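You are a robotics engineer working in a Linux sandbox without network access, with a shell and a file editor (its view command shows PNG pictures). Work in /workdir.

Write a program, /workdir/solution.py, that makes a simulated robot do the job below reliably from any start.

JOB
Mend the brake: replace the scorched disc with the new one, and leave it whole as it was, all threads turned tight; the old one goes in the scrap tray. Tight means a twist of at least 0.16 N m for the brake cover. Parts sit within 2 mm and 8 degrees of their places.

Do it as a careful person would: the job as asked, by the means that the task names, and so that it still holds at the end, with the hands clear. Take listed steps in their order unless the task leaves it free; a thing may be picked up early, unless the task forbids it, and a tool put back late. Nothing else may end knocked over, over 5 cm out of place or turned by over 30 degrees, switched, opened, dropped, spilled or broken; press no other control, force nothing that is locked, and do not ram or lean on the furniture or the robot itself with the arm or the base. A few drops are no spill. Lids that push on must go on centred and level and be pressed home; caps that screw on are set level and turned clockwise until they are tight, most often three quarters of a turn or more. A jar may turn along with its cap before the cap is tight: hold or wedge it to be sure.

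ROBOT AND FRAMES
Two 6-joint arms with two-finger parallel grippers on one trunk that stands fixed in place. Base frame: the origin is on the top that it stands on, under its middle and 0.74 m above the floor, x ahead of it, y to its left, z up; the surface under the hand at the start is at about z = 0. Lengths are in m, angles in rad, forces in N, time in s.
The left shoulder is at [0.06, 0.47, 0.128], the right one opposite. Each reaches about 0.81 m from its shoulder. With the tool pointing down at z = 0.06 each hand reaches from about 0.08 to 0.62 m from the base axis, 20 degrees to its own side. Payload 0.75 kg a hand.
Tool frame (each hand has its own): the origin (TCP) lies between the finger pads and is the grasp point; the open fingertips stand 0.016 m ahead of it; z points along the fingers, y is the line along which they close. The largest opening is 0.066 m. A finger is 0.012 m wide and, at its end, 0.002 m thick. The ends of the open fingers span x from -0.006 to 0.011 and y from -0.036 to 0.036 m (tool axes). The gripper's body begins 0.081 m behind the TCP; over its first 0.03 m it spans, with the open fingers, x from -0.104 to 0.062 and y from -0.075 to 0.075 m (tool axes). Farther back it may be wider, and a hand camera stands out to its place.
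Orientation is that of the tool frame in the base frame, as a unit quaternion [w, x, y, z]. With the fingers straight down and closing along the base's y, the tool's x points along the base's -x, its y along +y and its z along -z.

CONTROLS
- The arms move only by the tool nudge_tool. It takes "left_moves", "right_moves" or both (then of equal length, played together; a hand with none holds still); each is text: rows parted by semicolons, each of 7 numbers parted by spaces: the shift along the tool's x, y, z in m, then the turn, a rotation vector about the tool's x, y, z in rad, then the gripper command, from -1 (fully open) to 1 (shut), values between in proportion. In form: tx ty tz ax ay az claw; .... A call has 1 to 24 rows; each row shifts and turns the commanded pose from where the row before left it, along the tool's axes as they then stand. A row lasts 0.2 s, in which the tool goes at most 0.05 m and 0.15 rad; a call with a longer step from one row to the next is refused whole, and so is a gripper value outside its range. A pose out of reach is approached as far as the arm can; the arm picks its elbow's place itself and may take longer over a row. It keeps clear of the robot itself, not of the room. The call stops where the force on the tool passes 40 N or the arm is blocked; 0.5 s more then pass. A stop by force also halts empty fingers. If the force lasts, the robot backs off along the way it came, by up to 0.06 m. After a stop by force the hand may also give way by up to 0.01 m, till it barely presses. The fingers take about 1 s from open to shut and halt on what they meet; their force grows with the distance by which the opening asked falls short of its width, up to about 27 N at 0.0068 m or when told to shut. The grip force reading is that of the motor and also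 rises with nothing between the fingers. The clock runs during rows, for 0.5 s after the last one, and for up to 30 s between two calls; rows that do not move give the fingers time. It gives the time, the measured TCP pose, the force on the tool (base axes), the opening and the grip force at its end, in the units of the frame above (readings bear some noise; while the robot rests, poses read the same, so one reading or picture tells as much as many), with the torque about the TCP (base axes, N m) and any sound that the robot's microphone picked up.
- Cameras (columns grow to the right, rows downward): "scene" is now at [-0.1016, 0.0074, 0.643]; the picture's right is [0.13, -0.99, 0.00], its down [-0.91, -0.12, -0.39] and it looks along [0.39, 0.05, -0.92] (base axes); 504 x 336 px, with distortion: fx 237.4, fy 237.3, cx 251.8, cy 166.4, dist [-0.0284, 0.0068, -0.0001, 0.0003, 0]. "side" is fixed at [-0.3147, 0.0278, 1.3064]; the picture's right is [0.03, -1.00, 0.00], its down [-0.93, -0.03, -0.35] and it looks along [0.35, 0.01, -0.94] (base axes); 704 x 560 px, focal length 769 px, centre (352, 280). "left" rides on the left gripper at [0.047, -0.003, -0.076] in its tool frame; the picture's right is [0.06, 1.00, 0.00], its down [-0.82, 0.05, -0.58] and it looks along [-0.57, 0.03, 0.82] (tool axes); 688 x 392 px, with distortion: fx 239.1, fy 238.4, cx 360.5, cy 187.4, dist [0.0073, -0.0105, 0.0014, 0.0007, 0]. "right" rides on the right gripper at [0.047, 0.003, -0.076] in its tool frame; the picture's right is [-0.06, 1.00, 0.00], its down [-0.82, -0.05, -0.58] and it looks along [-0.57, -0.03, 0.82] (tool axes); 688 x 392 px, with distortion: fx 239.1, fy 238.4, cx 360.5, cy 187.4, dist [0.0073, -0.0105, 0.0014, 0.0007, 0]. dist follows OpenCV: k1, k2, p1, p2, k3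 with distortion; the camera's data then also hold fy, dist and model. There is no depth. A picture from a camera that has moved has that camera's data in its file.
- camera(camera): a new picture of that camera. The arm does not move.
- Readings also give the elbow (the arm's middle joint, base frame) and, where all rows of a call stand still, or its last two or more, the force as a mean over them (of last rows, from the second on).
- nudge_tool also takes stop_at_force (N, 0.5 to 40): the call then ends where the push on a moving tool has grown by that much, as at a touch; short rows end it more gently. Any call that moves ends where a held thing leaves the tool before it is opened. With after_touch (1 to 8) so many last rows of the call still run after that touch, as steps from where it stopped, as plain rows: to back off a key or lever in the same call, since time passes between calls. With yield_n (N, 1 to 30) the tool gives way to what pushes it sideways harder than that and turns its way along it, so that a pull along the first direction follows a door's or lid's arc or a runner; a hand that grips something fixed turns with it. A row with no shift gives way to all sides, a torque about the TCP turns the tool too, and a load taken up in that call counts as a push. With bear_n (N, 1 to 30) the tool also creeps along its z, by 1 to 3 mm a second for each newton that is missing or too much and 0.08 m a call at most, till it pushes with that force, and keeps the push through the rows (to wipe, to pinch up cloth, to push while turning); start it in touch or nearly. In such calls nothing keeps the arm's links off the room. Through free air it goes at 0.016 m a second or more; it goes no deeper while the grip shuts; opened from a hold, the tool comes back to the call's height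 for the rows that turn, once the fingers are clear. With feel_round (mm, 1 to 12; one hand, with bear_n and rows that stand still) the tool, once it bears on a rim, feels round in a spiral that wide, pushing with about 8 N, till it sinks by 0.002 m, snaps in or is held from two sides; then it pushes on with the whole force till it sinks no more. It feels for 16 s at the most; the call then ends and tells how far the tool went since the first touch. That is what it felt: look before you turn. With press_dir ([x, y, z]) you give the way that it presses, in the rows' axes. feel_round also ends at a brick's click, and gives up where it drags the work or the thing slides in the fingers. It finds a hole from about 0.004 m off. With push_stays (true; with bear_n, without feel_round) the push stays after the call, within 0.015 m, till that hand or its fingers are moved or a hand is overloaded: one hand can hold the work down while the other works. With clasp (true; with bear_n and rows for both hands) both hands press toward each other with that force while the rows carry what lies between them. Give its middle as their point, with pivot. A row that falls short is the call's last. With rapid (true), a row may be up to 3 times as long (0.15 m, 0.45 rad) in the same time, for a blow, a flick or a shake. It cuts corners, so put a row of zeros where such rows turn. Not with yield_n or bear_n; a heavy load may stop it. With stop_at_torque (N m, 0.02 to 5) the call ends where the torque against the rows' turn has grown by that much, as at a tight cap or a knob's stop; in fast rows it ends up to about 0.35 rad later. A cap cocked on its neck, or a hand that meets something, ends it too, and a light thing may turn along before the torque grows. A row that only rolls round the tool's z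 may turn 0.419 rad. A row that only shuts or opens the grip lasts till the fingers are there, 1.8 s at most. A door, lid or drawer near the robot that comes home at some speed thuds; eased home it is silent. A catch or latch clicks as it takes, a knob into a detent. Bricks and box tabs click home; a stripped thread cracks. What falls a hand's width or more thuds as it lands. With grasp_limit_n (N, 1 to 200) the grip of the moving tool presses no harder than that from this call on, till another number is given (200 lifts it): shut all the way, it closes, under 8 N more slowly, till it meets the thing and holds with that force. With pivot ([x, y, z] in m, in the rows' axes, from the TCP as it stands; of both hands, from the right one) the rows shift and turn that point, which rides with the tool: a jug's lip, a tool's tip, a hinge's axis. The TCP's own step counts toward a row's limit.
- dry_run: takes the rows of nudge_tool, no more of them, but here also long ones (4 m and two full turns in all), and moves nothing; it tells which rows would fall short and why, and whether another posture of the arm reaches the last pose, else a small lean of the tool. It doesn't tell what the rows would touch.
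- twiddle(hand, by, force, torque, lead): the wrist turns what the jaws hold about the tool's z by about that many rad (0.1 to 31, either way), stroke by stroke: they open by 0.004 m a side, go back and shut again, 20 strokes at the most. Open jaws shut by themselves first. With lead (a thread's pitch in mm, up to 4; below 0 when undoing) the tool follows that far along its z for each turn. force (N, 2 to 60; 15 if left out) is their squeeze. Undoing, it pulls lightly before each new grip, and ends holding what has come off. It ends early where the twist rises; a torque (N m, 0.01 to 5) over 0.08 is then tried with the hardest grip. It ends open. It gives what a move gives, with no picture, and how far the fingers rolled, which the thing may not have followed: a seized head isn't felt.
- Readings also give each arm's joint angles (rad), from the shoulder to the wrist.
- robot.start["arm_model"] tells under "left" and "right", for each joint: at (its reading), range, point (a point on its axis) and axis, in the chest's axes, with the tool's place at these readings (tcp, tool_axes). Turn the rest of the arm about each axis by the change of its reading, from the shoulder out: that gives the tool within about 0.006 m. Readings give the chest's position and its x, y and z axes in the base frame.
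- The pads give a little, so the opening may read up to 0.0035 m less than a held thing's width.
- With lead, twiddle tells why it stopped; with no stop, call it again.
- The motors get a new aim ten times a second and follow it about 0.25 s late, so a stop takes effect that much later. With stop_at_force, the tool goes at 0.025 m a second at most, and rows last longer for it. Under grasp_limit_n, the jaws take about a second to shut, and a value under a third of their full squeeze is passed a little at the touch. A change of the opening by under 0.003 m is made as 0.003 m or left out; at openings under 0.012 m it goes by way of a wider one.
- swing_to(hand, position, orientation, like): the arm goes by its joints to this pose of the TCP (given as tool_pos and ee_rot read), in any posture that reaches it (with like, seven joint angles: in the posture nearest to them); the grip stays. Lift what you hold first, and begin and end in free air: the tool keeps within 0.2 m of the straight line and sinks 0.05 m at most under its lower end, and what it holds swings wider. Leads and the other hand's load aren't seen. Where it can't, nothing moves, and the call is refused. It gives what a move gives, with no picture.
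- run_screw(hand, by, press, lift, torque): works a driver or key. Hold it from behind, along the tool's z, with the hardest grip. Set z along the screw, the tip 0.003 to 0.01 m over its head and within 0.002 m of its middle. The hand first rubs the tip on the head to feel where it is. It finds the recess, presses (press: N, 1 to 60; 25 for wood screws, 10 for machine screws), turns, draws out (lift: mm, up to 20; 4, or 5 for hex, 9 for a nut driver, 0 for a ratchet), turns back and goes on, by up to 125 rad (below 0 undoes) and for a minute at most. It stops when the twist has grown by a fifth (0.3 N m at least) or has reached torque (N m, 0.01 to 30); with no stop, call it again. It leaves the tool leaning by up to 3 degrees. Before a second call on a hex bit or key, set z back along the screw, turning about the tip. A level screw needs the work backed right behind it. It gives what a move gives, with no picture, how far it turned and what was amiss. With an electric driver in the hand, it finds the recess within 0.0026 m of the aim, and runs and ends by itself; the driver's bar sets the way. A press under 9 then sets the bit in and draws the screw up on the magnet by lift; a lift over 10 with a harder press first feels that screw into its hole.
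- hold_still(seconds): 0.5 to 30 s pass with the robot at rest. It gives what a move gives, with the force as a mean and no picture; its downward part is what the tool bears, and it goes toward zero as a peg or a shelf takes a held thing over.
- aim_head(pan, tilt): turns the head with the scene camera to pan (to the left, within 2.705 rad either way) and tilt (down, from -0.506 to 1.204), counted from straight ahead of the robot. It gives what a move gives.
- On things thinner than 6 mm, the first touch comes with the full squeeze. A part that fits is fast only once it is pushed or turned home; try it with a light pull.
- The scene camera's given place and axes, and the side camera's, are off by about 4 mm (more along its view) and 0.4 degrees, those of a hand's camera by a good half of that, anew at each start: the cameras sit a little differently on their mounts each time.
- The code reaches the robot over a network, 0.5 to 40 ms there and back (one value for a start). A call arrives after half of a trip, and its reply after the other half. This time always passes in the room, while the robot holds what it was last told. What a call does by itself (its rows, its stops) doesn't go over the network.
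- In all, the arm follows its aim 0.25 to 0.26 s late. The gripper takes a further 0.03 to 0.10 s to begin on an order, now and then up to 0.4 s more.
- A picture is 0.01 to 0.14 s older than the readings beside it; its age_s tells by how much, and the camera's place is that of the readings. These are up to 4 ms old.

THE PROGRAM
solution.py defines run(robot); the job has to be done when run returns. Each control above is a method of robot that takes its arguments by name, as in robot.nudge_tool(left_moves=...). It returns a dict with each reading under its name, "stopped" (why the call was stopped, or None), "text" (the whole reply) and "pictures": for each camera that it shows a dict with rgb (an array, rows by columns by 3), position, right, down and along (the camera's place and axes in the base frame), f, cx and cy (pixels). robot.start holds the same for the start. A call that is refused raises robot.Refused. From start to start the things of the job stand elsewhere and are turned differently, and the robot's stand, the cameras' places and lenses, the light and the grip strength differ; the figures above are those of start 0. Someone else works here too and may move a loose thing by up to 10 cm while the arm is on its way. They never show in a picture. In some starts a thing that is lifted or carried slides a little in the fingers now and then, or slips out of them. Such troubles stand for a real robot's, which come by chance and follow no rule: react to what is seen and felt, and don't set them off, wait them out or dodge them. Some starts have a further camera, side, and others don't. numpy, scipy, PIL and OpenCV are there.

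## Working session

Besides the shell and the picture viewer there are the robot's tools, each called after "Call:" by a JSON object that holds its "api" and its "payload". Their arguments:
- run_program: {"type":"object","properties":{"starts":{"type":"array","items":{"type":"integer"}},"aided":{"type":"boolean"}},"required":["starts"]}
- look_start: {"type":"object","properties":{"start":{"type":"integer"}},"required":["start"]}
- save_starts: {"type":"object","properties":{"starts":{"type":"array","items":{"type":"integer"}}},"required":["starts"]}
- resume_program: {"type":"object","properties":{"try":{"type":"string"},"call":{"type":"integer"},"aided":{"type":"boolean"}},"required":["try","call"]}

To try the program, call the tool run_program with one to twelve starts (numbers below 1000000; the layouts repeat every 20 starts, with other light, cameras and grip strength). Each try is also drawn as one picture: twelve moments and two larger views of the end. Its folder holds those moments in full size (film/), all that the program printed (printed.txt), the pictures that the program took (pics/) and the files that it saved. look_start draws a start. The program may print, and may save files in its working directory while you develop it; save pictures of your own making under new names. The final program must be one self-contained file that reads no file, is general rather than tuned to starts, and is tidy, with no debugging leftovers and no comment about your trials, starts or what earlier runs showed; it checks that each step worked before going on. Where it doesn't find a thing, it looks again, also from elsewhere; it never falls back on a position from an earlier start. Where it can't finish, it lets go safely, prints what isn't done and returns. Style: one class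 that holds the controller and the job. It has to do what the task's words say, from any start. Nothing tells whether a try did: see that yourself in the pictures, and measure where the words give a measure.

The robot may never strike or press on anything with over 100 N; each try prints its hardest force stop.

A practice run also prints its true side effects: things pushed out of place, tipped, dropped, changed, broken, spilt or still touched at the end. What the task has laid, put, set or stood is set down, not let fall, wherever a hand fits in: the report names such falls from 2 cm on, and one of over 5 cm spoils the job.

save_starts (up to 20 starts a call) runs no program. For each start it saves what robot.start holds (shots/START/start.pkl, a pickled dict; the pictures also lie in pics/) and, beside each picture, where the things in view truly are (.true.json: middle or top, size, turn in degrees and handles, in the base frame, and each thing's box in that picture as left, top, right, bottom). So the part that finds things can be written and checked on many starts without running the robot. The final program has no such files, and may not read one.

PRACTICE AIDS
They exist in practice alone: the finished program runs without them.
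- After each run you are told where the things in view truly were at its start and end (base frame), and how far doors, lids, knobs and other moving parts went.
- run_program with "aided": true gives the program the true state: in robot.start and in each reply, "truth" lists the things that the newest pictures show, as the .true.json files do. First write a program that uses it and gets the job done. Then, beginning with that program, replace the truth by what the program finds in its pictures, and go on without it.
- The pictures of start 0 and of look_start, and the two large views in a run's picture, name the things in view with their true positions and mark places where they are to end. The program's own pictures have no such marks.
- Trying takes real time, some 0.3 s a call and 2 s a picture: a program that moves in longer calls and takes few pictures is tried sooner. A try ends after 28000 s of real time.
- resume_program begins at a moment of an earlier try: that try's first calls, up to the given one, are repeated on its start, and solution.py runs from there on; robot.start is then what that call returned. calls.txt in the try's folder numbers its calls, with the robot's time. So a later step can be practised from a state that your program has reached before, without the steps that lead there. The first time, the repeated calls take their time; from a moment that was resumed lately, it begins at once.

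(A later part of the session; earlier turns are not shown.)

```bash
cd /workdir; ls; ls dev src runs | head -150; wc -l src/*.py; cat dev/build.sh dev/final.sh dev/sol_job.py dev/ed.py
```

```text
__pycache__
dev
pics
runs
shots
solution.py
src
start0
v
dev:
__pycache__
ba0.npy
ba0.py
build.sh
cal.py
cal1.py
cal2.py
cal3.py
cal4.py
col.py
debug.py
dev2.py
dev3.py
draw.py
ed.py
fallback_020.py
final.sh
fing.py
job.py
kin.py
lg.sh
lib.py
mont.py
off.py
pl.py
slips.sh
sol_job.py
src_020
st_fr.py
st_fr2.py
st_fr3.py
st_joint.py
st_joint2.py
st_lower.py
t_dry.py
t_fall.py
t_hand.py
t_scene.py
t_wide.py
tip.py
vis.py

runs:
002_start0
003_start0
004_start0
005_start0
006_start0
007_start0
007_start13
008_start0
009_start0
010_start0
011_start0
012_start0
012_start1
012_start2
012_start3
012_start4
012_start5
012_start6
012_start7
012_start8
012_start9
013_start10
013_start11
013_start12
013_start13
013_start14
013_start15
013_start16
013_start17
013_start18
013_start19
014_start0
015_start1
015_start10
015_start11
015_start12
015_start2
015_start3
015_start4
015_start5
015_start6
015_start7
015_start8
015_start9
016_start1
016_start11
016_start13
016_start14
016_start15
016_start16
016_start17
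016_start18
016_start2
016_start3
016_start5
016_start7
017_start1
017_start10
017_start13
017_start16
017_start5
017_start7
018_start1
018_start10
018_start13
018_start16
018_start2
018_start3
018_start5
018_start7
019_start19
019_start20
019_start21
019_start22
019_start23
019_start24
019_start25
019_start26
019_start27
019_start28
019_start29
019_start30
020_start31
020_start32
020_start33
020_start34
020_start35
020_start36
020_start37
020_start38
020_start39
020_start40
020_start41
020_start42
021_start36
022_start36
023_start3
023_start36
024_start43
024_start44
024_start45
024_start46
024_start47
024_start48
025_start43
025_start44
    5 src/0_doc.py
  330 src/a_vis.py
  252 src/b_things.py
  442 src/c_job.py
  446 src/d_job.py
 1475 total
#!/bin/bash
cd /workdir; cat src/[a-d]_*.py > dev/job.py; python3 -m py_compile dev/job.py
#!/bin/bash
cd /workdir; dev/build.sh; (cat src/0_doc.py dev/job.py; printf '\n\ndef run(robot):\n    BrakeMender(robot).mend()\n') > solution.py; python3 -m py_compile solution.py; wc -l solution.py
import sys; sys.path.insert(0,'/workdir/dev')
from debug import *
import job; job.SETBACKS=4
def run(robot):
    d=Debug(robot); d.guarded(d.mend)
class F:
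    def __init__(s,n): s.p='/workdir/src/'+{'a':'a_vis','b':'b_things','c':'c_job','d':'d_job'}[n]+'.py'; s.t=open(s.p).read()
    def sub(s,a,b,n=1):
        assert s.t.count(a)==n,(a,s.t.count(a)); s.t=s.t.replace(a,b); return s
    def cut(s,a,b,new):
        i=s.t.index(a); j=s.t.index(b,i) if b else len(s.t); s.t=s.t[:i]+new+s.t[j:]; return s
    def save(s): open(s.p,'w').write(s.t)
```

```bash
cd /workdir; cat src/0_doc.py src/a_vis.py
```

```text
"""Mends the brake: takes off its cover and magnet, puts the scorched disc in the scrap tray, fits the
new disc, and puts the magnet and the cover back, turning the cover tight.

Things are found by fitting simple solids to the edges in the pictures. The arms' readings are
corrected by the sight of the work from the hand, and every step is checked before the next."""
from types import SimpleNamespace
import cv2
import numpy as np
from scipy.spatial.transform import Rotation

inv = np.linalg.inv
MM = 1e-3
TABLE, METAL, DARK, RED, BLUE, ORANGE, BRASS, BURNT, YELLOW = range(9)
PAINT = np.array([[105, 135, 105], [150, 157, 172], [35, 35, 38], [175, 40, 45], [35, 75, 150],
                  [190, 115, 50], [190, 145, 60], [55, 47, 50], [205, 165, 30]], float)
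JOINTS = [0, 1, 3, 4, 5, 6]
SLACK = np.array([3, 11, 7, 1.5, 1, 1.5]) * 1e-3
ROLL_LIMIT = 3.0
BEND_LIMIT = 2.18
PITCHES = np.radians([-50, 40])
PAD = 0.009
OPENING = 0.066
SETBACKS = 14
TIGHT = 0.5
LEAFLET_LEAN = np.radians(26)


def turn(vector):
    return Rotation.from_rotvec(np.asarray(vector, float)).as_matrix()


def turn_of(matrix):
    return Rotation.from_matrix(matrix[:3, :3]).as_rotvec()


def pose(place=(0, 0, 0), axes=None):
    out = np.eye(4)
    out[:3, 3] = place
    if axes is not None:
        out[:3, :3] = axes
    return out


def moved(frame, step):
    return frame @ pose(step[:3], turn(step[3:]))


def step_between(a, b):
    d = inv(a) @ b
    return np.r_[d[:3, 3], turn_of(d)]


def carry(frame, points):
    return np.asarray(points, float) @ frame[:3, :3].T + frame[:3, 3]


def spread(shift, angle, about=None):
    """Covariance of a small step, given in a frame that lies at `about`."""
    cov = np.diag(np.r_[np.ones(3) * shift, np.ones(3) * angle] ** 2)
    if about is None:
        return cov
    adj = np.kron(np.eye(2), about[:3, :3])
    adj[:3, 3:] = np.cross(about[:3, 3], about[:3, :3].T).T
    return adj @ cov @ adj.T


def make_view(picture):
    rgb = picture["rgb"].astype(np.float32)
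    red, green, blue = cv2.split(rgb)
    cloth = (green > 1.12 * red) & (green > 1.08 * blue) & (green > 45)
    if cloth.mean() > 0.03:
        rgb *= (PAINT[TABLE] / np.median(rgb[cloth], axis=0)).astype(np.float32)
    axes = np.array([picture["right"], picture["down"], picture["along"]]).T
    return SimpleNamespace(
        rgb=rgb, soft=cv2.GaussianBlur(rgb, (0, 0), 0.6), hidden=np.zeros(rgb.shape[:2], np.uint8),
        focal=np.array([picture["f"], picture.get("fy", picture["f"])]),
        centre=np.array([picture["cx"], picture["cy"]]) - 0.5,
        dist=np.asarray(picture.get("dist", np.zeros(5)), float),
        pose=pose(picture["position"], Rotation.from_matrix(axes).as_matrix()))


def distort(view, xy):
    k1, k2, p1, p2, k3 = view.dist
    x, y = xy.T
    r2 = np.minimum(x * x + y * y, 3.5)
    gain = 1 + r2 * (k1 + r2 * (k2 + r2 * k3))
    return np.c_[x * gain + 2 * p1 * x * y + p2 * (r2 + 2 * x * x),
                 y * gain + 2 * p2 * x * y + p1 * (r2 + 2 * y * y)]


def project(view, points):
    return distort(view, points[:, :2] / np.maximum(points[:, 2:], 1e-3)) * view.focal + view.centre


def rays(view, pixels):
    wanted = (np.atleast_2d(pixels) - view.centre) / view.focal
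    xy = wanted.copy()
    for _ in range(4):
        xy += wanted - distort(view, xy)
    return np.c_[xy, np.ones(len(xy))]


def sample(image, pixels):
    flat = pixels.reshape(len(pixels), -1, 2).astype(np.float32)
    out = cv2.remap(image, flat, None, cv2.INTER_LINEAR, borderMode=cv2.BORDER_REPLICATE)
    return out.reshape(pixels.shape[:-1] + image.shape[2:])


def rod(paint, radius, low, high, x=0.0, y=0.0, weight=1.0):
    return SimpleNamespace(round=True, paint=paint, half=np.array([radius, radius]) * MM, low=low * MM,
                           high=high * MM, at=np.array([x, y]) * MM, weight=weight)


def block(paint, half_x, half_y, low, high, x=0.0, y=0.0, weight=1.0):
    """A box in mm; with no paint it is a cut through the first solid of its shape."""
    return SimpleNamespace(round=False, paint=paint, half=np.array([half_x, half_y]) * MM, low=low * MM,
                           high=high * MM, at=np.array([x, y]) * MM, weight=weight)


def outline(solid, eye, counts=None):
    """Points and directions along all lines that may bound the solid as seen from the eye."""
    if counts is None:
        counts = (int(np.clip(solid.half.sum() / 0.0016, 3 if solid.round else 6, 26)), int((solid.high - solid.low) / 0.003))
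    per_side, upright = counts
    if solid.round:
        angle = (np.arange(4 * per_side) + 0.5) * np.pi / (2 * per_side)
        ring, way = np.c_[np.cos(angle), np.sin(angle)], np.c_[-np.sin(angle), np.cos(angle)]
        off = eye[:2] - solid.at
        angle = np.arctan2(off[1], off[0]) + np.array([-1, 1]) * np.arccos(
            min(1.0, solid.half[0] / (np.linalg.norm(off) + 1e-9)))
        posts = np.c_[np.cos(angle), np.sin(angle)]
    else:
        posts = np.array([[1.0, 1], [-1, 1], [-1, -1], [1, -1]])
        sides = np.roll(posts, -1, 0) - posts
        share = 0.1 + 0.8 * (np.arange(per_side) + 0.5) / per_side
        ring = (posts[:, None] + sides[:, None] * share[:, None]).reshape(-1, 2)
        way = np.repeat(sides / 2, per_side, 0)
    levels = [solid.high] if solid.high - solid.low < 0.0003 else [solid.high, solid.low]
    points = [np.c_[ring * solid.half + solid.at, np.full(len(ring), z)] for z in levels]
    ways = [np.c_[way, np.zeros(len(way))]] * len(levels)
    for share in (np.arange(upright) + 0.5) / max(upright, 1):
        points.append(np.c_[posts * solid.half + solid.at, np.full(len(posts), solid.low + share * (solid.high - solid.low))])
        ways.append(np.tile([0, 0, 1.0], (len(posts), 1)))
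    return np.vstack(points), np.vstack(ways), counts


def cast(bodies, directions):
    """Depth, number and paint of the first solid that each camera ray meets."""
    depth = np.full(len(directions), np.inf)
    which = np.full(len(directions), -1)
    paint = np.full(len(directions), TABLE)
    number = 0
    for shape, frame in bodies:
        eye = inv(frame)[:3, 3]
        d = directions @ frame[:3, :3] + 1e-12
        flat = (d[:, :2] ** 2).sum(1)
        cuts = [solid for solid in shape if solid.paint is None]
        for solid in shape[:len(shape) - len(cuts)]:
            o = eye[:2] - solid.at
            a, b = (solid.low - eye[2]) / d[:, 2], (solid.high - eye[2]) / d[:, 2]
            enter, leave = np.minimum(a, b), np.maximum(a, b)
            if solid.round:
                mid = -(d[:, :2] @ o) / flat
                gap = mid ** 2 - (o @ o - solid.half[0] ** 2) / flat
                root = np.where(gap > 0, np.sqrt(np.abs(gap)), -1.0)
                enter, leave = np.maximum(enter, mid - root), np.minimum(leave, mid + root)
            else:
                a, b = (-solid.half - o) / d[:, :2], (solid.half - o) / d[:, :2]
                enter = np.maximum(enter, np.minimum(a, b).max(1))
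                leave = np.minimum(leave, np.maximum(a, b).min(1))
            hit = (enter < leave) & (enter > 0) & (enter < depth)
            for cut in cuts if solid is shape[0] else ():
                ends = eye[:2] + np.stack([enter, leave])[..., None] * d[:, :2]
                hit &= np.any(np.abs(ends - cut.at) > cut.half, axis=(0, 2))
            depth[hit], which[hit], paint[hit] = enter[hit], number, solid.paint
            number += 1
    return depth, which, paint


def contour(view, shape, frame, others=()):
    """The visible boundary points of a shape, with their picture normals and colour steps."""
    eye = inv(frame)[:3, 3]
    lines = [outline(solid, eye) for solid in shape]
    points, ways = np.vstack([x[0] for x in lines]), np.vstack([x[1] for x in lines])
    owner = np.concatenate([np.full(len(x[0]), i) for i, x in enumerate(lines)])
    weight = np.array([solid.weight for solid in shape])[owner]
    seen = carry(frame, points)
    pixels = project(view, seen)
    along = project(view, carry(frame, points + 1e-4 * ways)) - pixels
    size = np.linalg.norm(along, axis=1)
    normal = along[:, ::-1] * [1, -1] / (size[:, None] + 1e-12)
    height, width = view.hidden.shape
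    keep = (weight > 0) & (seen[:, 2] > 0.02) & (size * seen[:, 2] > 0.35e-4 * view.focal[0])
    keep &= np.all((pixels > 2) & (pixels < [width - 3, height - 3]), axis=1)
    index = np.flatnonzero(keep)
    index = index[view.hidden[pixels[index, 1].astype(int), pixels[index, 0].astype(int)] == 0]
    bodies = [(shape, frame)] + list(others)
    p, n, z = pixels[index], normal[index], seen[index, 2]
    probes = np.vstack([p - 0.15 * n, p + 0.15 * n, p - 1.3 * n, p + 1.3 * n])
    depth, which, paint = (a.reshape(4, -1) for a in cast(bodies, rays(view, probes)))
    own = which[:2] == np.array([0 if solid.paint is None else i for i, solid in enumerate(shape)])[owner[index]]
    good = (own[0] != own[1]) & (depth[:2].min(0) > z - 0.002) & (depth[2:].min(0) > z - 0.012)
    good &= (paint[0] == paint[2]) & (paint[1] == paint[3])
    good &= (paint[0] != paint[1]) | (paint[0] == METAL)
    index = index[good]
    return SimpleNamespace(index=index, owner=owner[index], points=points[index], pixels=pixels[index],
                           normal=normal[index], weight=weight[index], paints=paint[:2, good].T,
                           counts=[x[2] for x in lines])


def edge_cues(paints):
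    """The colour direction in which each boundary shows; hue counts more than brightness."""
    step = PAINT[paints[:, 1]] - PAINT[paints[:, 0]]
    grey = step.mean(1, keepdims=True)
    dark = np.isin(paints, (DARK, BURNT)).any(1, keepdims=True)
    cue = np.where(dark, step * 0.4 / (np.linalg.norm(step, axis=1, keepdims=True) + 1e-9),
                   (step - grey) / (np.linalg.norm(step - grey, axis=1, keepdims=True) + 1e-9))
    plain = paints[:, 0] == paints[:, 1]
    cue[plain] = 0.15
    return cue, plain


def edge_strength(view, edge, pixels):
    """How much the picture looks like each boundary at the pixels (points x tries x 2)."""
    n = edge.normal[:, None]
    t = n[..., ::-1] * [1, -1]
    step = sum(sample(view.soft, pixels + 0.6 * n + k * t) - sample(view.soft, pixels - 0.6 * n + k * t)
               for k in (-1, 0, 1)) / 3
    cue, plain = edge_cues(edge.paints)
    value = (step * cue[:, None]).sum(2)
    return np.where(plain[:, None], np.abs(value), value)


def find_edges(view, edge, reach):
    offsets = np.arange(-reach - 0.5, reach + 0.75, 0.5)
    value = edge_strength(view, edge, edge.pixels[:, None] + edge.normal[:, None] * offsets[:, None])
    peak = (value[:, 1:-1] > value[:, :-2]) & (value[:, 1:-1] >= value[:, 2:])
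    rank = np.where(peak, value[:, 1:-1], 0) * np.exp(-0.5 * (offsets[1:-1] / (0.8 * reach)) ** 2)
    best = rank.argmax(1) + 1
    rows = np.arange(len(best))
    a, b, c = value[rows, best - 1], value[rows, best], value[rows, best + 1]
    offset = offsets[best] + 0.25 * np.clip((a - c) / np.minimum(a - 2 * b + c, -1e-6), -1, 1)
    trust = np.where(rank.max(1) > 0, np.clip((b - 1.5) / 4, 0, 1), 0)
    return edge.pixels + edge.normal * offset[:, None], trust


def best_shift(view, edge, reach):
    """The picture shift that lays the boundary best on the picture's edges, and its score."""
    grid = np.arange(-reach, reach + 1, 1.5)
    shifts = np.stack(np.meshgrid(grid, grid), -1).reshape(-1, 2)
    every = max(1, len(edge.pixels) // 160)
    few = SimpleNamespace(normal=edge.normal[::every], paints=edge.paints[::every])
    value = edge_strength(view, few, edge.pixels[::every, None] + shifts)
    score = np.clip(value / 6, 0, 1).mean(0)
    return shifts[score.argmax()], score.max()


def solve(view, frame, points, normal, found, weight, prior, cov, scale):
    """Robust Gauss-Newton steps that lay the points on the found edges."""
    stiff = inv(cov)
    for _ in range(4):
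        pixels = project(view, carry(frame, points))
        miss = ((found - pixels) * normal).sum(1)
        nudges = [np.tile(e, (len(points), 1)) for e in np.eye(3)] + [np.cross(e, points) for e in np.eye(3)]
        jac = np.stack([((project(view, carry(frame, points + 1e-5 * d)) - pixels) * normal).sum(1) / 1e-5
                        for d in nudges], 1)
        w = weight / (1 + (miss / scale) ** 2) ** 2 / (2 * scale) ** 2
        info = jac.T @ (jac * w[:, None]) + stiff
        frame = moved(frame, np.linalg.solve(info, jac.T @ (w * miss) + stiff @ step_between(frame, prior)))
    return frame, inv(info), miss


def track(view, shape, prior, cov, others=(), search=0, start=None, reaches=(6, 4, 3, 2, 2)):
    """Fit the pose of a shape in the camera's frame; `score` is the share of its boundary seen."""
    frame = prior if start is None else start
    out = SimpleNamespace(pose=frame, cov=cov, score=0.0, count=0)
    for reach in ([0] if search else []) + list(reaches):
        edge = contour(view, shape, frame, others)
        if len(edge.points) < 12:
            return out
        if reach:
            found, trust = find_edges(view, edge, reach)
        else:
            found, trust = edge.pixels + best_shift(view, edge, search)[0], 1.0
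        frame, after, miss = solve(view, frame, edge.points, edge.normal, found, trust * edge.weight,
                                   prior, cov, 0.45 * reach if reach else search / 4)
    good = trust * (np.abs(miss) < 1.0)
    return SimpleNamespace(pose=frame, cov=after, score=np.average(good, weights=edge.weight),
                           count=good.sum(), edge=edge, found=found, trust=trust, miss=miss)


def score_of(fit):
    return fit.score


def finger_lines(width, side):
    """Start, direction and length of the three edges that outline a fingertip, in the tool frame."""
    half = width / 2
    flip = np.array([1, side, 1])
    inner, outer = np.array([-0.001, half, 0.016]) * flip, np.array([0.0081, half + 0.0044, 0.016]) * flip
    return ((inner, np.array([1.0, 0, 0]), 0.009), (outer, np.array([0.176, 0.531, -1]) * flip, 0.025),
            (inner, np.array([-0.268, 0.051, -1]) * flip, 0.035))


def hide_fingers(view, tool, width):
    height, columns = view.hidden.shape
    for side in (-1, 1):
        tip, back, face = finger_lines(width, side)
        corners = [back[0] + back[1] * back[2], back[0], tip[0] + tip[1] * tip[2], face[0],
                   face[0] + face[1] * 0.066]
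        px = project(view, carry(tool, corners))
        rim = columns * (side > 0)
        polygon = np.vstack([px, [px[-1, 0], height], [rim, height], [rim, px[0, 1] - 12], px[0] - [0, 8]])
        cv2.fillPoly(view.hidden, [np.round(polygon).astype(np.int32)], 1)
    view.hidden = cv2.dilate(view.hidden, cv2.getStructuringElement(cv2.MORPH_ELLIPSE, (9, 9)))


def fit_fingers(view, tool, width):
    """The tool's pose in the camera's frame, from the outline of the empty fingers."""
    points, ways = [], []
    for side in (-1, 1):
        for (start, way, length), sign in zip(finger_lines(width, side), (1, 1, -1)):
            shares = np.linspace(0.15, 0.85, 12)
            points.append(start + np.outer(shares * length, way))
            ways.append(np.tile(way * sign * side, (len(shares), 1)))
    points, ways = np.vstack(points), np.vstack(ways)
    frame = tool
    for reach in (16, 10, 6, 3, 2):
        pixels = project(view, carry(frame, points))
        normal = (project(view, carry(frame, points + 1e-4 * ways)) - pixels)[:, ::-1] * [1, -1]
        normal /= np.linalg.norm(normal, axis=1, keepdims=True)
        edge = SimpleNamespace(pixels=pixels, normal=normal, paints=np.tile([DARK, TABLE], (len(points), 1)))
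        found, trust = find_edges(view, edge, reach)
        frame, _, miss = solve(view, frame, points, normal, found, trust, tool, spread(0.003, 0.001), 0.45 * reach)
    return frame, np.mean(trust * (np.abs(miss) < 1))
```

```bash
cd /workdir; cat src/b_things.py
```

```text
# The things of the job

def level(spot):
    """The upright frame at x, y, z and yaw."""
    return pose(spot[:3], turn([0, 0, spot[3]]))


def yaw_of(frame):
    return np.arctan2(frame[1, 0], frame[0, 0])


def lean_of(frame):
    return np.arccos(np.clip(frame[2, 2], -1, 1))


def wrap(angle, period=2 * np.pi):
    return (angle + period / 2) % period - period / 2


def thing(name, shape, bulk, paint, radius, height, **more):
    return SimpleNamespace(name=name, shape=shape, bulk=bulk or [rod(paint, radius, 0, height)], paint=paint,
                           radius=radius * MM, height=height * MM, pose=None, site="table", **more)


def pinch(width, height, aside=0.0, rest=0.0):
    """A way to take a part: the jaws' reading on it, the pads' place over its foot and off its axis,
    in mm, and the lean, in degrees, at which it is to be set down from there."""
    return SimpleNamespace(width=width * MM, height=height * MM, aside=aside * MM, rest=np.radians(rest))


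def part(name, shape, tipped, paint, radius, height, top, under, seat, slack, entry, period=0.0, key=None):
    """A part shows as `shape` while it stands and as `tipped` otherwise. It is taken by its `top`, or
    from `under` where it lies upside down. On the brake its foot lies at `seat` or up to `slack` higher;
    it passes over all at the first height of `entry` and is closely guided from the second on. `key` is
    the ring on which its dark slots show: radius, height, angle and half angle."""
    return thing(name, shape, None, paint, radius, height, tipped=tipped, top=top, under=under,
                 hold=top.height + PAD, seat=seat * MM, slack=slack * MM, entry=np.array(entry) * MM,
                 period=period, key=key)


def housing_shape():
    shape = [block(METAL, 60, 70, 8.6, 8.65), block(DARK, 44, 44, 8.65, 46, weight=0),
             block(METAL, 45.3, 45.3, 46, 54, weight=0.2), block(DARK, 13.8, 11.6, 12, 39.8, y=-51.6, weight=0.3),
             rod(METAL, 33.4, 54, 60, weight=0.3), block(METAL, 6, 6, 60, 73.3, weight=0.3)]
    for i in (-1, 1):
        shape.append(rod(METAL, 2.4, 60, 80, x=27.7 * i, weight=0.2))
        for j in (-1, 1):
            for x, y, low, high, head, socket in ((48.25, 58.3, 8.65, 12.75, 3.8, 1.5),
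                                                  (38.25, 38.25, 54, 56.9, 3.2, 1.1)):
                shape += [rod(METAL, head, low, high, i * x, j * y, weight=0),
                          rod(DARK, socket, high, high + 0.05, i * x, j * y)]
    return shape


def make_things():
    housing = [block(METAL, 60, 70, 0, 13), block(METAL, 46, 55, 0, 57, y=-9), rod(METAL, 33, 0, 60),
               block(METAL, 31, 7, 0, 80)]
    sheet = [block(METAL, 60, 212, 0, 300, x=60)]
    cover = [rod(RED, 36.87, 0.6, 44.65), rod(RED, 21.1, 44.65, 63.35)]
    coil = [rod(BLUE, 21.95, 6.4, 27.5), rod(DARK, 13.6, 27.5, 27.55, weight=0.5)]
    slots = [block(None, 3.85, 2.9, 6.3, 6.45, x=28.55 * i, weight=3) for i in (-1, 1)]
    old = [rod(BURNT, 23, 0.3, 3.65), rod(BURNT, 12.5, 3.65, 20.4)]
    new = [rod(ORANGE, 23, 0.6, 3.6), rod(ORANGE, 12.6, 3.6, 20.6), rod(BRASS, 12.6, 20.6, 20.65, weight=0.5)]
    return [
        thing("brake", housing_shape(), housing, METAL, 90, 80),
        thing("tray", [block(YELLOW, 69, 49, 2, 28)], [block(YELLOW, 70, 50, 0, 28)], YELLOW, 66, 28,
              period=np.pi, key=None),
        thing("leaflet", sheet, sheet, METAL, 0, 0),
        part("cover", cover, cover + [rod(DARK, 33.2, 0.5, 0.55)],
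             RED, 37, 64, pinch(42.5, 58.5), pinch(3, 7, 35, 90), 54, 9, (93, 72)),
        part("magnet", [rod(METAL, 32.3, 6.35, 6.4), *coil, *slots],
             [rod(METAL, 32.3, 0.4, 6.4), *coil, rod(DARK, 13.6, 0.3, 0.35)],
             BLUE, 32.5, 28, pinch(43.5, 18), pinch(20, 3, 22, 116), 65, 2, (82, 82),
             np.pi, (28.5 * MM, 6.4 * MM, 0.0, 0.1)),
        part("scorched disc", old, old, BURNT, 23, 21, pinch(23.7, 14), pinch(44.5, 2, 0, 121), 61, 2, (80, 74)),
        part("new disc", new + [block(DARK, 6.3, 6.3, 20.65, 20.7, weight=2)],
             new + [rod(BRASS, 12.6, 0.5, 0.55, weight=0.5)],
             ORANGE, 23, 21, pinch(23.7, 14), pinch(44.5, 2, 0, 121), 61, 2, (80, 74),
             np.pi / 2, (7.4 * MM, 20.7 * MM, np.pi / 4, 0.23))]


def rims(item):
    """Points around the edges of a part's two main rounds."""
    angle = np.arange(8) * np.pi / 4
    return np.vstack([np.c_[np.cos(angle), np.sin(angle), np.ones(8)] * [*solid.half, z]
                      for solid in item.tipped[:2] for z in (solid.low, solid.high)])


def lowest(item, frame):
    return carry(frame, rims(item))[:, 2].min()


def middle(item):
    return carry(item.pose, [0, 0, item.height / 2])


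def paint_mask(view, paint):
    red, green, blue = cv2.split(view.soft)
    if paint == TABLE:
        mask = (green > 1.1 * red) & (green > 1.06 * blue) & (green > 45)
    elif paint == RED:
        mask = (red > 1.9 * green) & (red > 1.7 * blue) & (green < 1.3 * blue) & (red > 45)
    elif paint == BLUE:
        mask = (blue > 1.7 * red) & (blue > 1.25 * green) & (blue > 50)
    elif paint == BURNT:
        mask = (np.maximum(green, blue) < 85) & (green < 1.12 * red) & (red < 1.5 * blue + 12)
    else:
        mask = (red > 1.05 * green) & (green > 1.4 * blue) & (red > 1.8 * blue) & (red > 70)
    return (mask & (view.hidden == 0)).astype(np.uint8)


def on_plane(view, pixels, height):
    """Where the rays of the pixels meet a level plane; rays that don't fall end far away."""
    ways = rays(view, pixels) @ view.pose[:3, :3].T
    return view.pose[:3, 3] + ways * ((height - view.pose[2, 3]) / np.minimum(ways[:, 2:], -0.05))


def patches(view, mask, height):
    """Each patch of the mask as its outline on a level plane, with its area there."""
    found = []
    for line in cv2.findContours(mask, cv2.RETR_EXTERNAL, cv2.CHAIN_APPROX_NONE)[0]:
        if len(line) >= 14:
            hull = cv2.convexHull(on_plane(view, line[:, 0].astype(float), height)[:, :2].astype(np.float32))
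            found.append((hull[:, 0], cv2.contourArea(hull)))
    return found


def find_leaflet(view):
    """The frame of the leaflet's leaning face, at the middle of its foot."""
    red, green, blue = cv2.split(view.soft)
    paper = ((np.minimum(red, green) > 165) & (red > 0.98 * blue) & (green < 1.06 * red)).astype(np.uint8)
    paper = cv2.morphologyEx(paper, cv2.MORPH_CLOSE, np.ones((3, 3), np.uint8))
    sheets = [(area, hull) for hull, area in patches(view, paper, 0.0)
              if area > 0.04 and 0.1 < hull[:, 0].min() < 0.7]
    if not sheets:
        return None
    hull = max(sheets, key=lambda sheet: sheet[0])[1]
    corners = cv2.approxPolyDP(hull, 0.015, True)[:, 0].astype(float)
    ends = np.stack([corners, np.roll(corners, -1, 0)], 1)
    sides = ends[:, 1] - ends[:, 0]
    across = (np.abs(sides[:, 1]) > 0.2) & (np.abs(sides[:, 1]) > np.abs(sides[:, 0]))
    if not across.any():
        return None
    foot = np.argmin(np.where(across, ends[:, :, 0].mean(1), np.inf))
    yaw = -np.arctan(sides[foot, 0] / sides[foot, 1])
    return level([*ends[foot].mean(0), 0, yaw]) @ pose(axes=turn([0, LEAFLET_LEAN, 0]))


def key_turn(view, item, frame):
    """The turn about its axis that lays a part's slots on the dark places of the picture."""
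    radius, height, phase, half = item.key
    angle = np.radians(np.arange(360.0))
    ring = carry(frame, np.c_[radius * np.cos(angle), radius * np.sin(angle), np.full(360, height)])
    pixels = project(view, ring)
    shown = cast([(item.shape, frame)], ring / ring[:, 2:])[0] > ring[:, 2] - 0.002
    shown &= sample(view.hidden, pixels)[:] == 0
    light = np.where(shown, np.log(sample(view.soft, pixels).mean(1) + 10), np.nan)
    flank = int(round(np.degrees(1.8 * half)))
    dip = np.nan_to_num(np.minimum(np.roll(light, flank), np.roll(light, -flank)) - light).clip(0)
    dip = dip.reshape(round(2 * np.pi / item.period), -1).sum(0)
    dip = sum(np.roll(dip, k) for k in range(-flank // 2 + 1, flank // 2 + 1))
    return wrap(angle[dip.argmax()] - phase, item.period)


def gap_to(solid, points):
    """Signed distance of the points from a solid."""
    flat = np.abs(points[:, :2] - solid.at)
    flat = np.hypot(*flat.T)[:, None] - solid.half[0] if solid.round else flat - solid.half
    gaps = np.c_[flat, points[:, 2] - solid.high]
    return np.linalg.norm(gaps.clip(0), axis=1) + gaps.max(1).clip(max=0)


def hand_balls(width):
    """Centres and radii of balls that fill the hand, in the tool frame."""
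    balls = [[0, side * (width / 2 + out), z, size] for side in (-1, 1)
             for out, z, size in ((0.002, 0.011, 0.006), (0.007, -0.002, 0.009), (0.012, -0.02, 0.015),
                                  (0.016, -0.042, 0.022), (0.016, -0.066, 0.024))]
    balls += [[x, y, -0.096, 0.015] for x in (-0.089, -0.045, 0.0, 0.047) for y in (-0.06, 0, 0.06)]
    return np.array(balls + [[0.052, 0, -0.085, 0.02], [0, 0, -0.14, 0.04], [0, 0, -0.2, 0.045]])


# Kinematics

def make_arm(start, name):
    model = start["arm_model"][name]
    chest = pose(start["chest position"], np.array(start["chest axes"]).T)
    points = carry(chest, np.array(model["point"])[JOINTS])
    axes = np.array(model["axis"])[JOINTS] @ chest[:3, :3].T
    home = chest @ pose(model["tcp"], Rotation.from_matrix(np.array(model["tool_axes"]).T).as_matrix())
    links = np.linalg.norm(np.diff([points[1], points[2], points[4], home[:3, 3]], axis=0), axis=1)
    return SimpleNamespace(
        name=name, side=np.sign(points[0, 1]), rest=np.array(model["at"])[JOINTS], points=points, home=home,
        axes=axes / np.linalg.norm(axes, axis=1, keepdims=True), span=links[0] + links[1], hand=links[2],
        play=np.zeros(6), strain=np.zeros(6), claw=-1.0, mount=None, shift=np.zeros(3), twist=np.eye(3),
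        at_brake=None, load=None, grip=None, pinch=None, square=False)


def forward(arm, joints):
    """The tool's pose and its Jacobian."""
    frame, points, axes = np.eye(4), [], []
    for axis, point, angle in zip(arm.axes, arm.points, joints - arm.rest):
        axes.append(frame[:3, :3] @ axis)
        points.append(carry(frame, point))
        spin = turn(axis * angle)
        frame = frame @ pose(point - spin @ point, spin)
    frame = frame @ arm.home
    return frame, np.vstack([np.cross(axes, frame[:3, 3] - np.array(points)).T, np.transpose(axes)])


def inverse(arm, target, joints):
    joints = np.array(joints, float)
    for _ in range(30):
        frame, jac = forward(arm, joints)
        miss = np.r_[target[:3, 3] - frame[:3, 3], turn_of(target[:3, :3] @ frame[:3, :3].T)]
        if np.abs(miss).max() < 1e-6:
            break
        step = np.linalg.solve(jac.T @ jac + 1e-5 * np.eye(6), jac.T @ miss)
        joints += step * min(1.0, 0.4 / np.abs(step).max())
    return joints


def spots_of(place, yaw, pitch=0.0):
    """Hand spots: the TCP's x, y and z, the yaw, and the pitch about the line along which the fingers
    close. At a pitch of 0 they point down; over 0 the wrist leans toward the yaw's heading."""
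    return np.stack(np.broadcast_arrays(*np.moveaxis(np.asarray(place, float), -1, 0), yaw, pitch), -1)


def hand_at(spots):
    """The tool's pose at a hand spot, or at each of many."""
    frames = np.tile(np.eye(4), spots.shape[:-1] + (1, 1))
    frames[..., :3, :3] = Rotation.from_euler("ZY", spots[..., 3:] + [0, np.pi]).as_matrix()
    frames[..., :3, 3] = spots[..., :3]
    return frames


def drawn_back(spots, length):
    return spots_of(spots[..., :3] - length * hand_at(spots)[..., :3, 2], spots[..., 3], spots[..., 4])


def reach_left(arm, spots):
    """How far hand spots are from the limits of reach and of the wrist's bend and roll, in m."""
    axes = hand_at(spots)[:, :3, :3]
    off = spots[:, :3] - arm.hand * axes[:, :, 2] - arm.points[1]
    flat, far, bearing = np.hypot(*off[:, :2].T), np.linalg.norm(off, axis=1), np.arctan2(off[:, 1], off[:, 0])
    slope = np.arctan2(off[:, 2], flat) - np.arccos(np.minimum(far / arm.span, 1))
    x, y, z = np.einsum("nij,in->jn", axes, [np.cos(bearing), np.sin(bearing), np.tan(slope)] * np.cos(slope))
    roll, bend = spots[:, 3] - bearing, np.arccos(z.clip(-1, 1))
    roll += wrap(np.arctan2(-y, -x) - roll)
    angle = np.min([ROLL_LIMIT - np.abs(roll), BEND_LIMIT - bend, bend - 0.3], axis=0)
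    return np.min([arm.span - far, flat - 0.14, angle * 0.25], axis=0)
```

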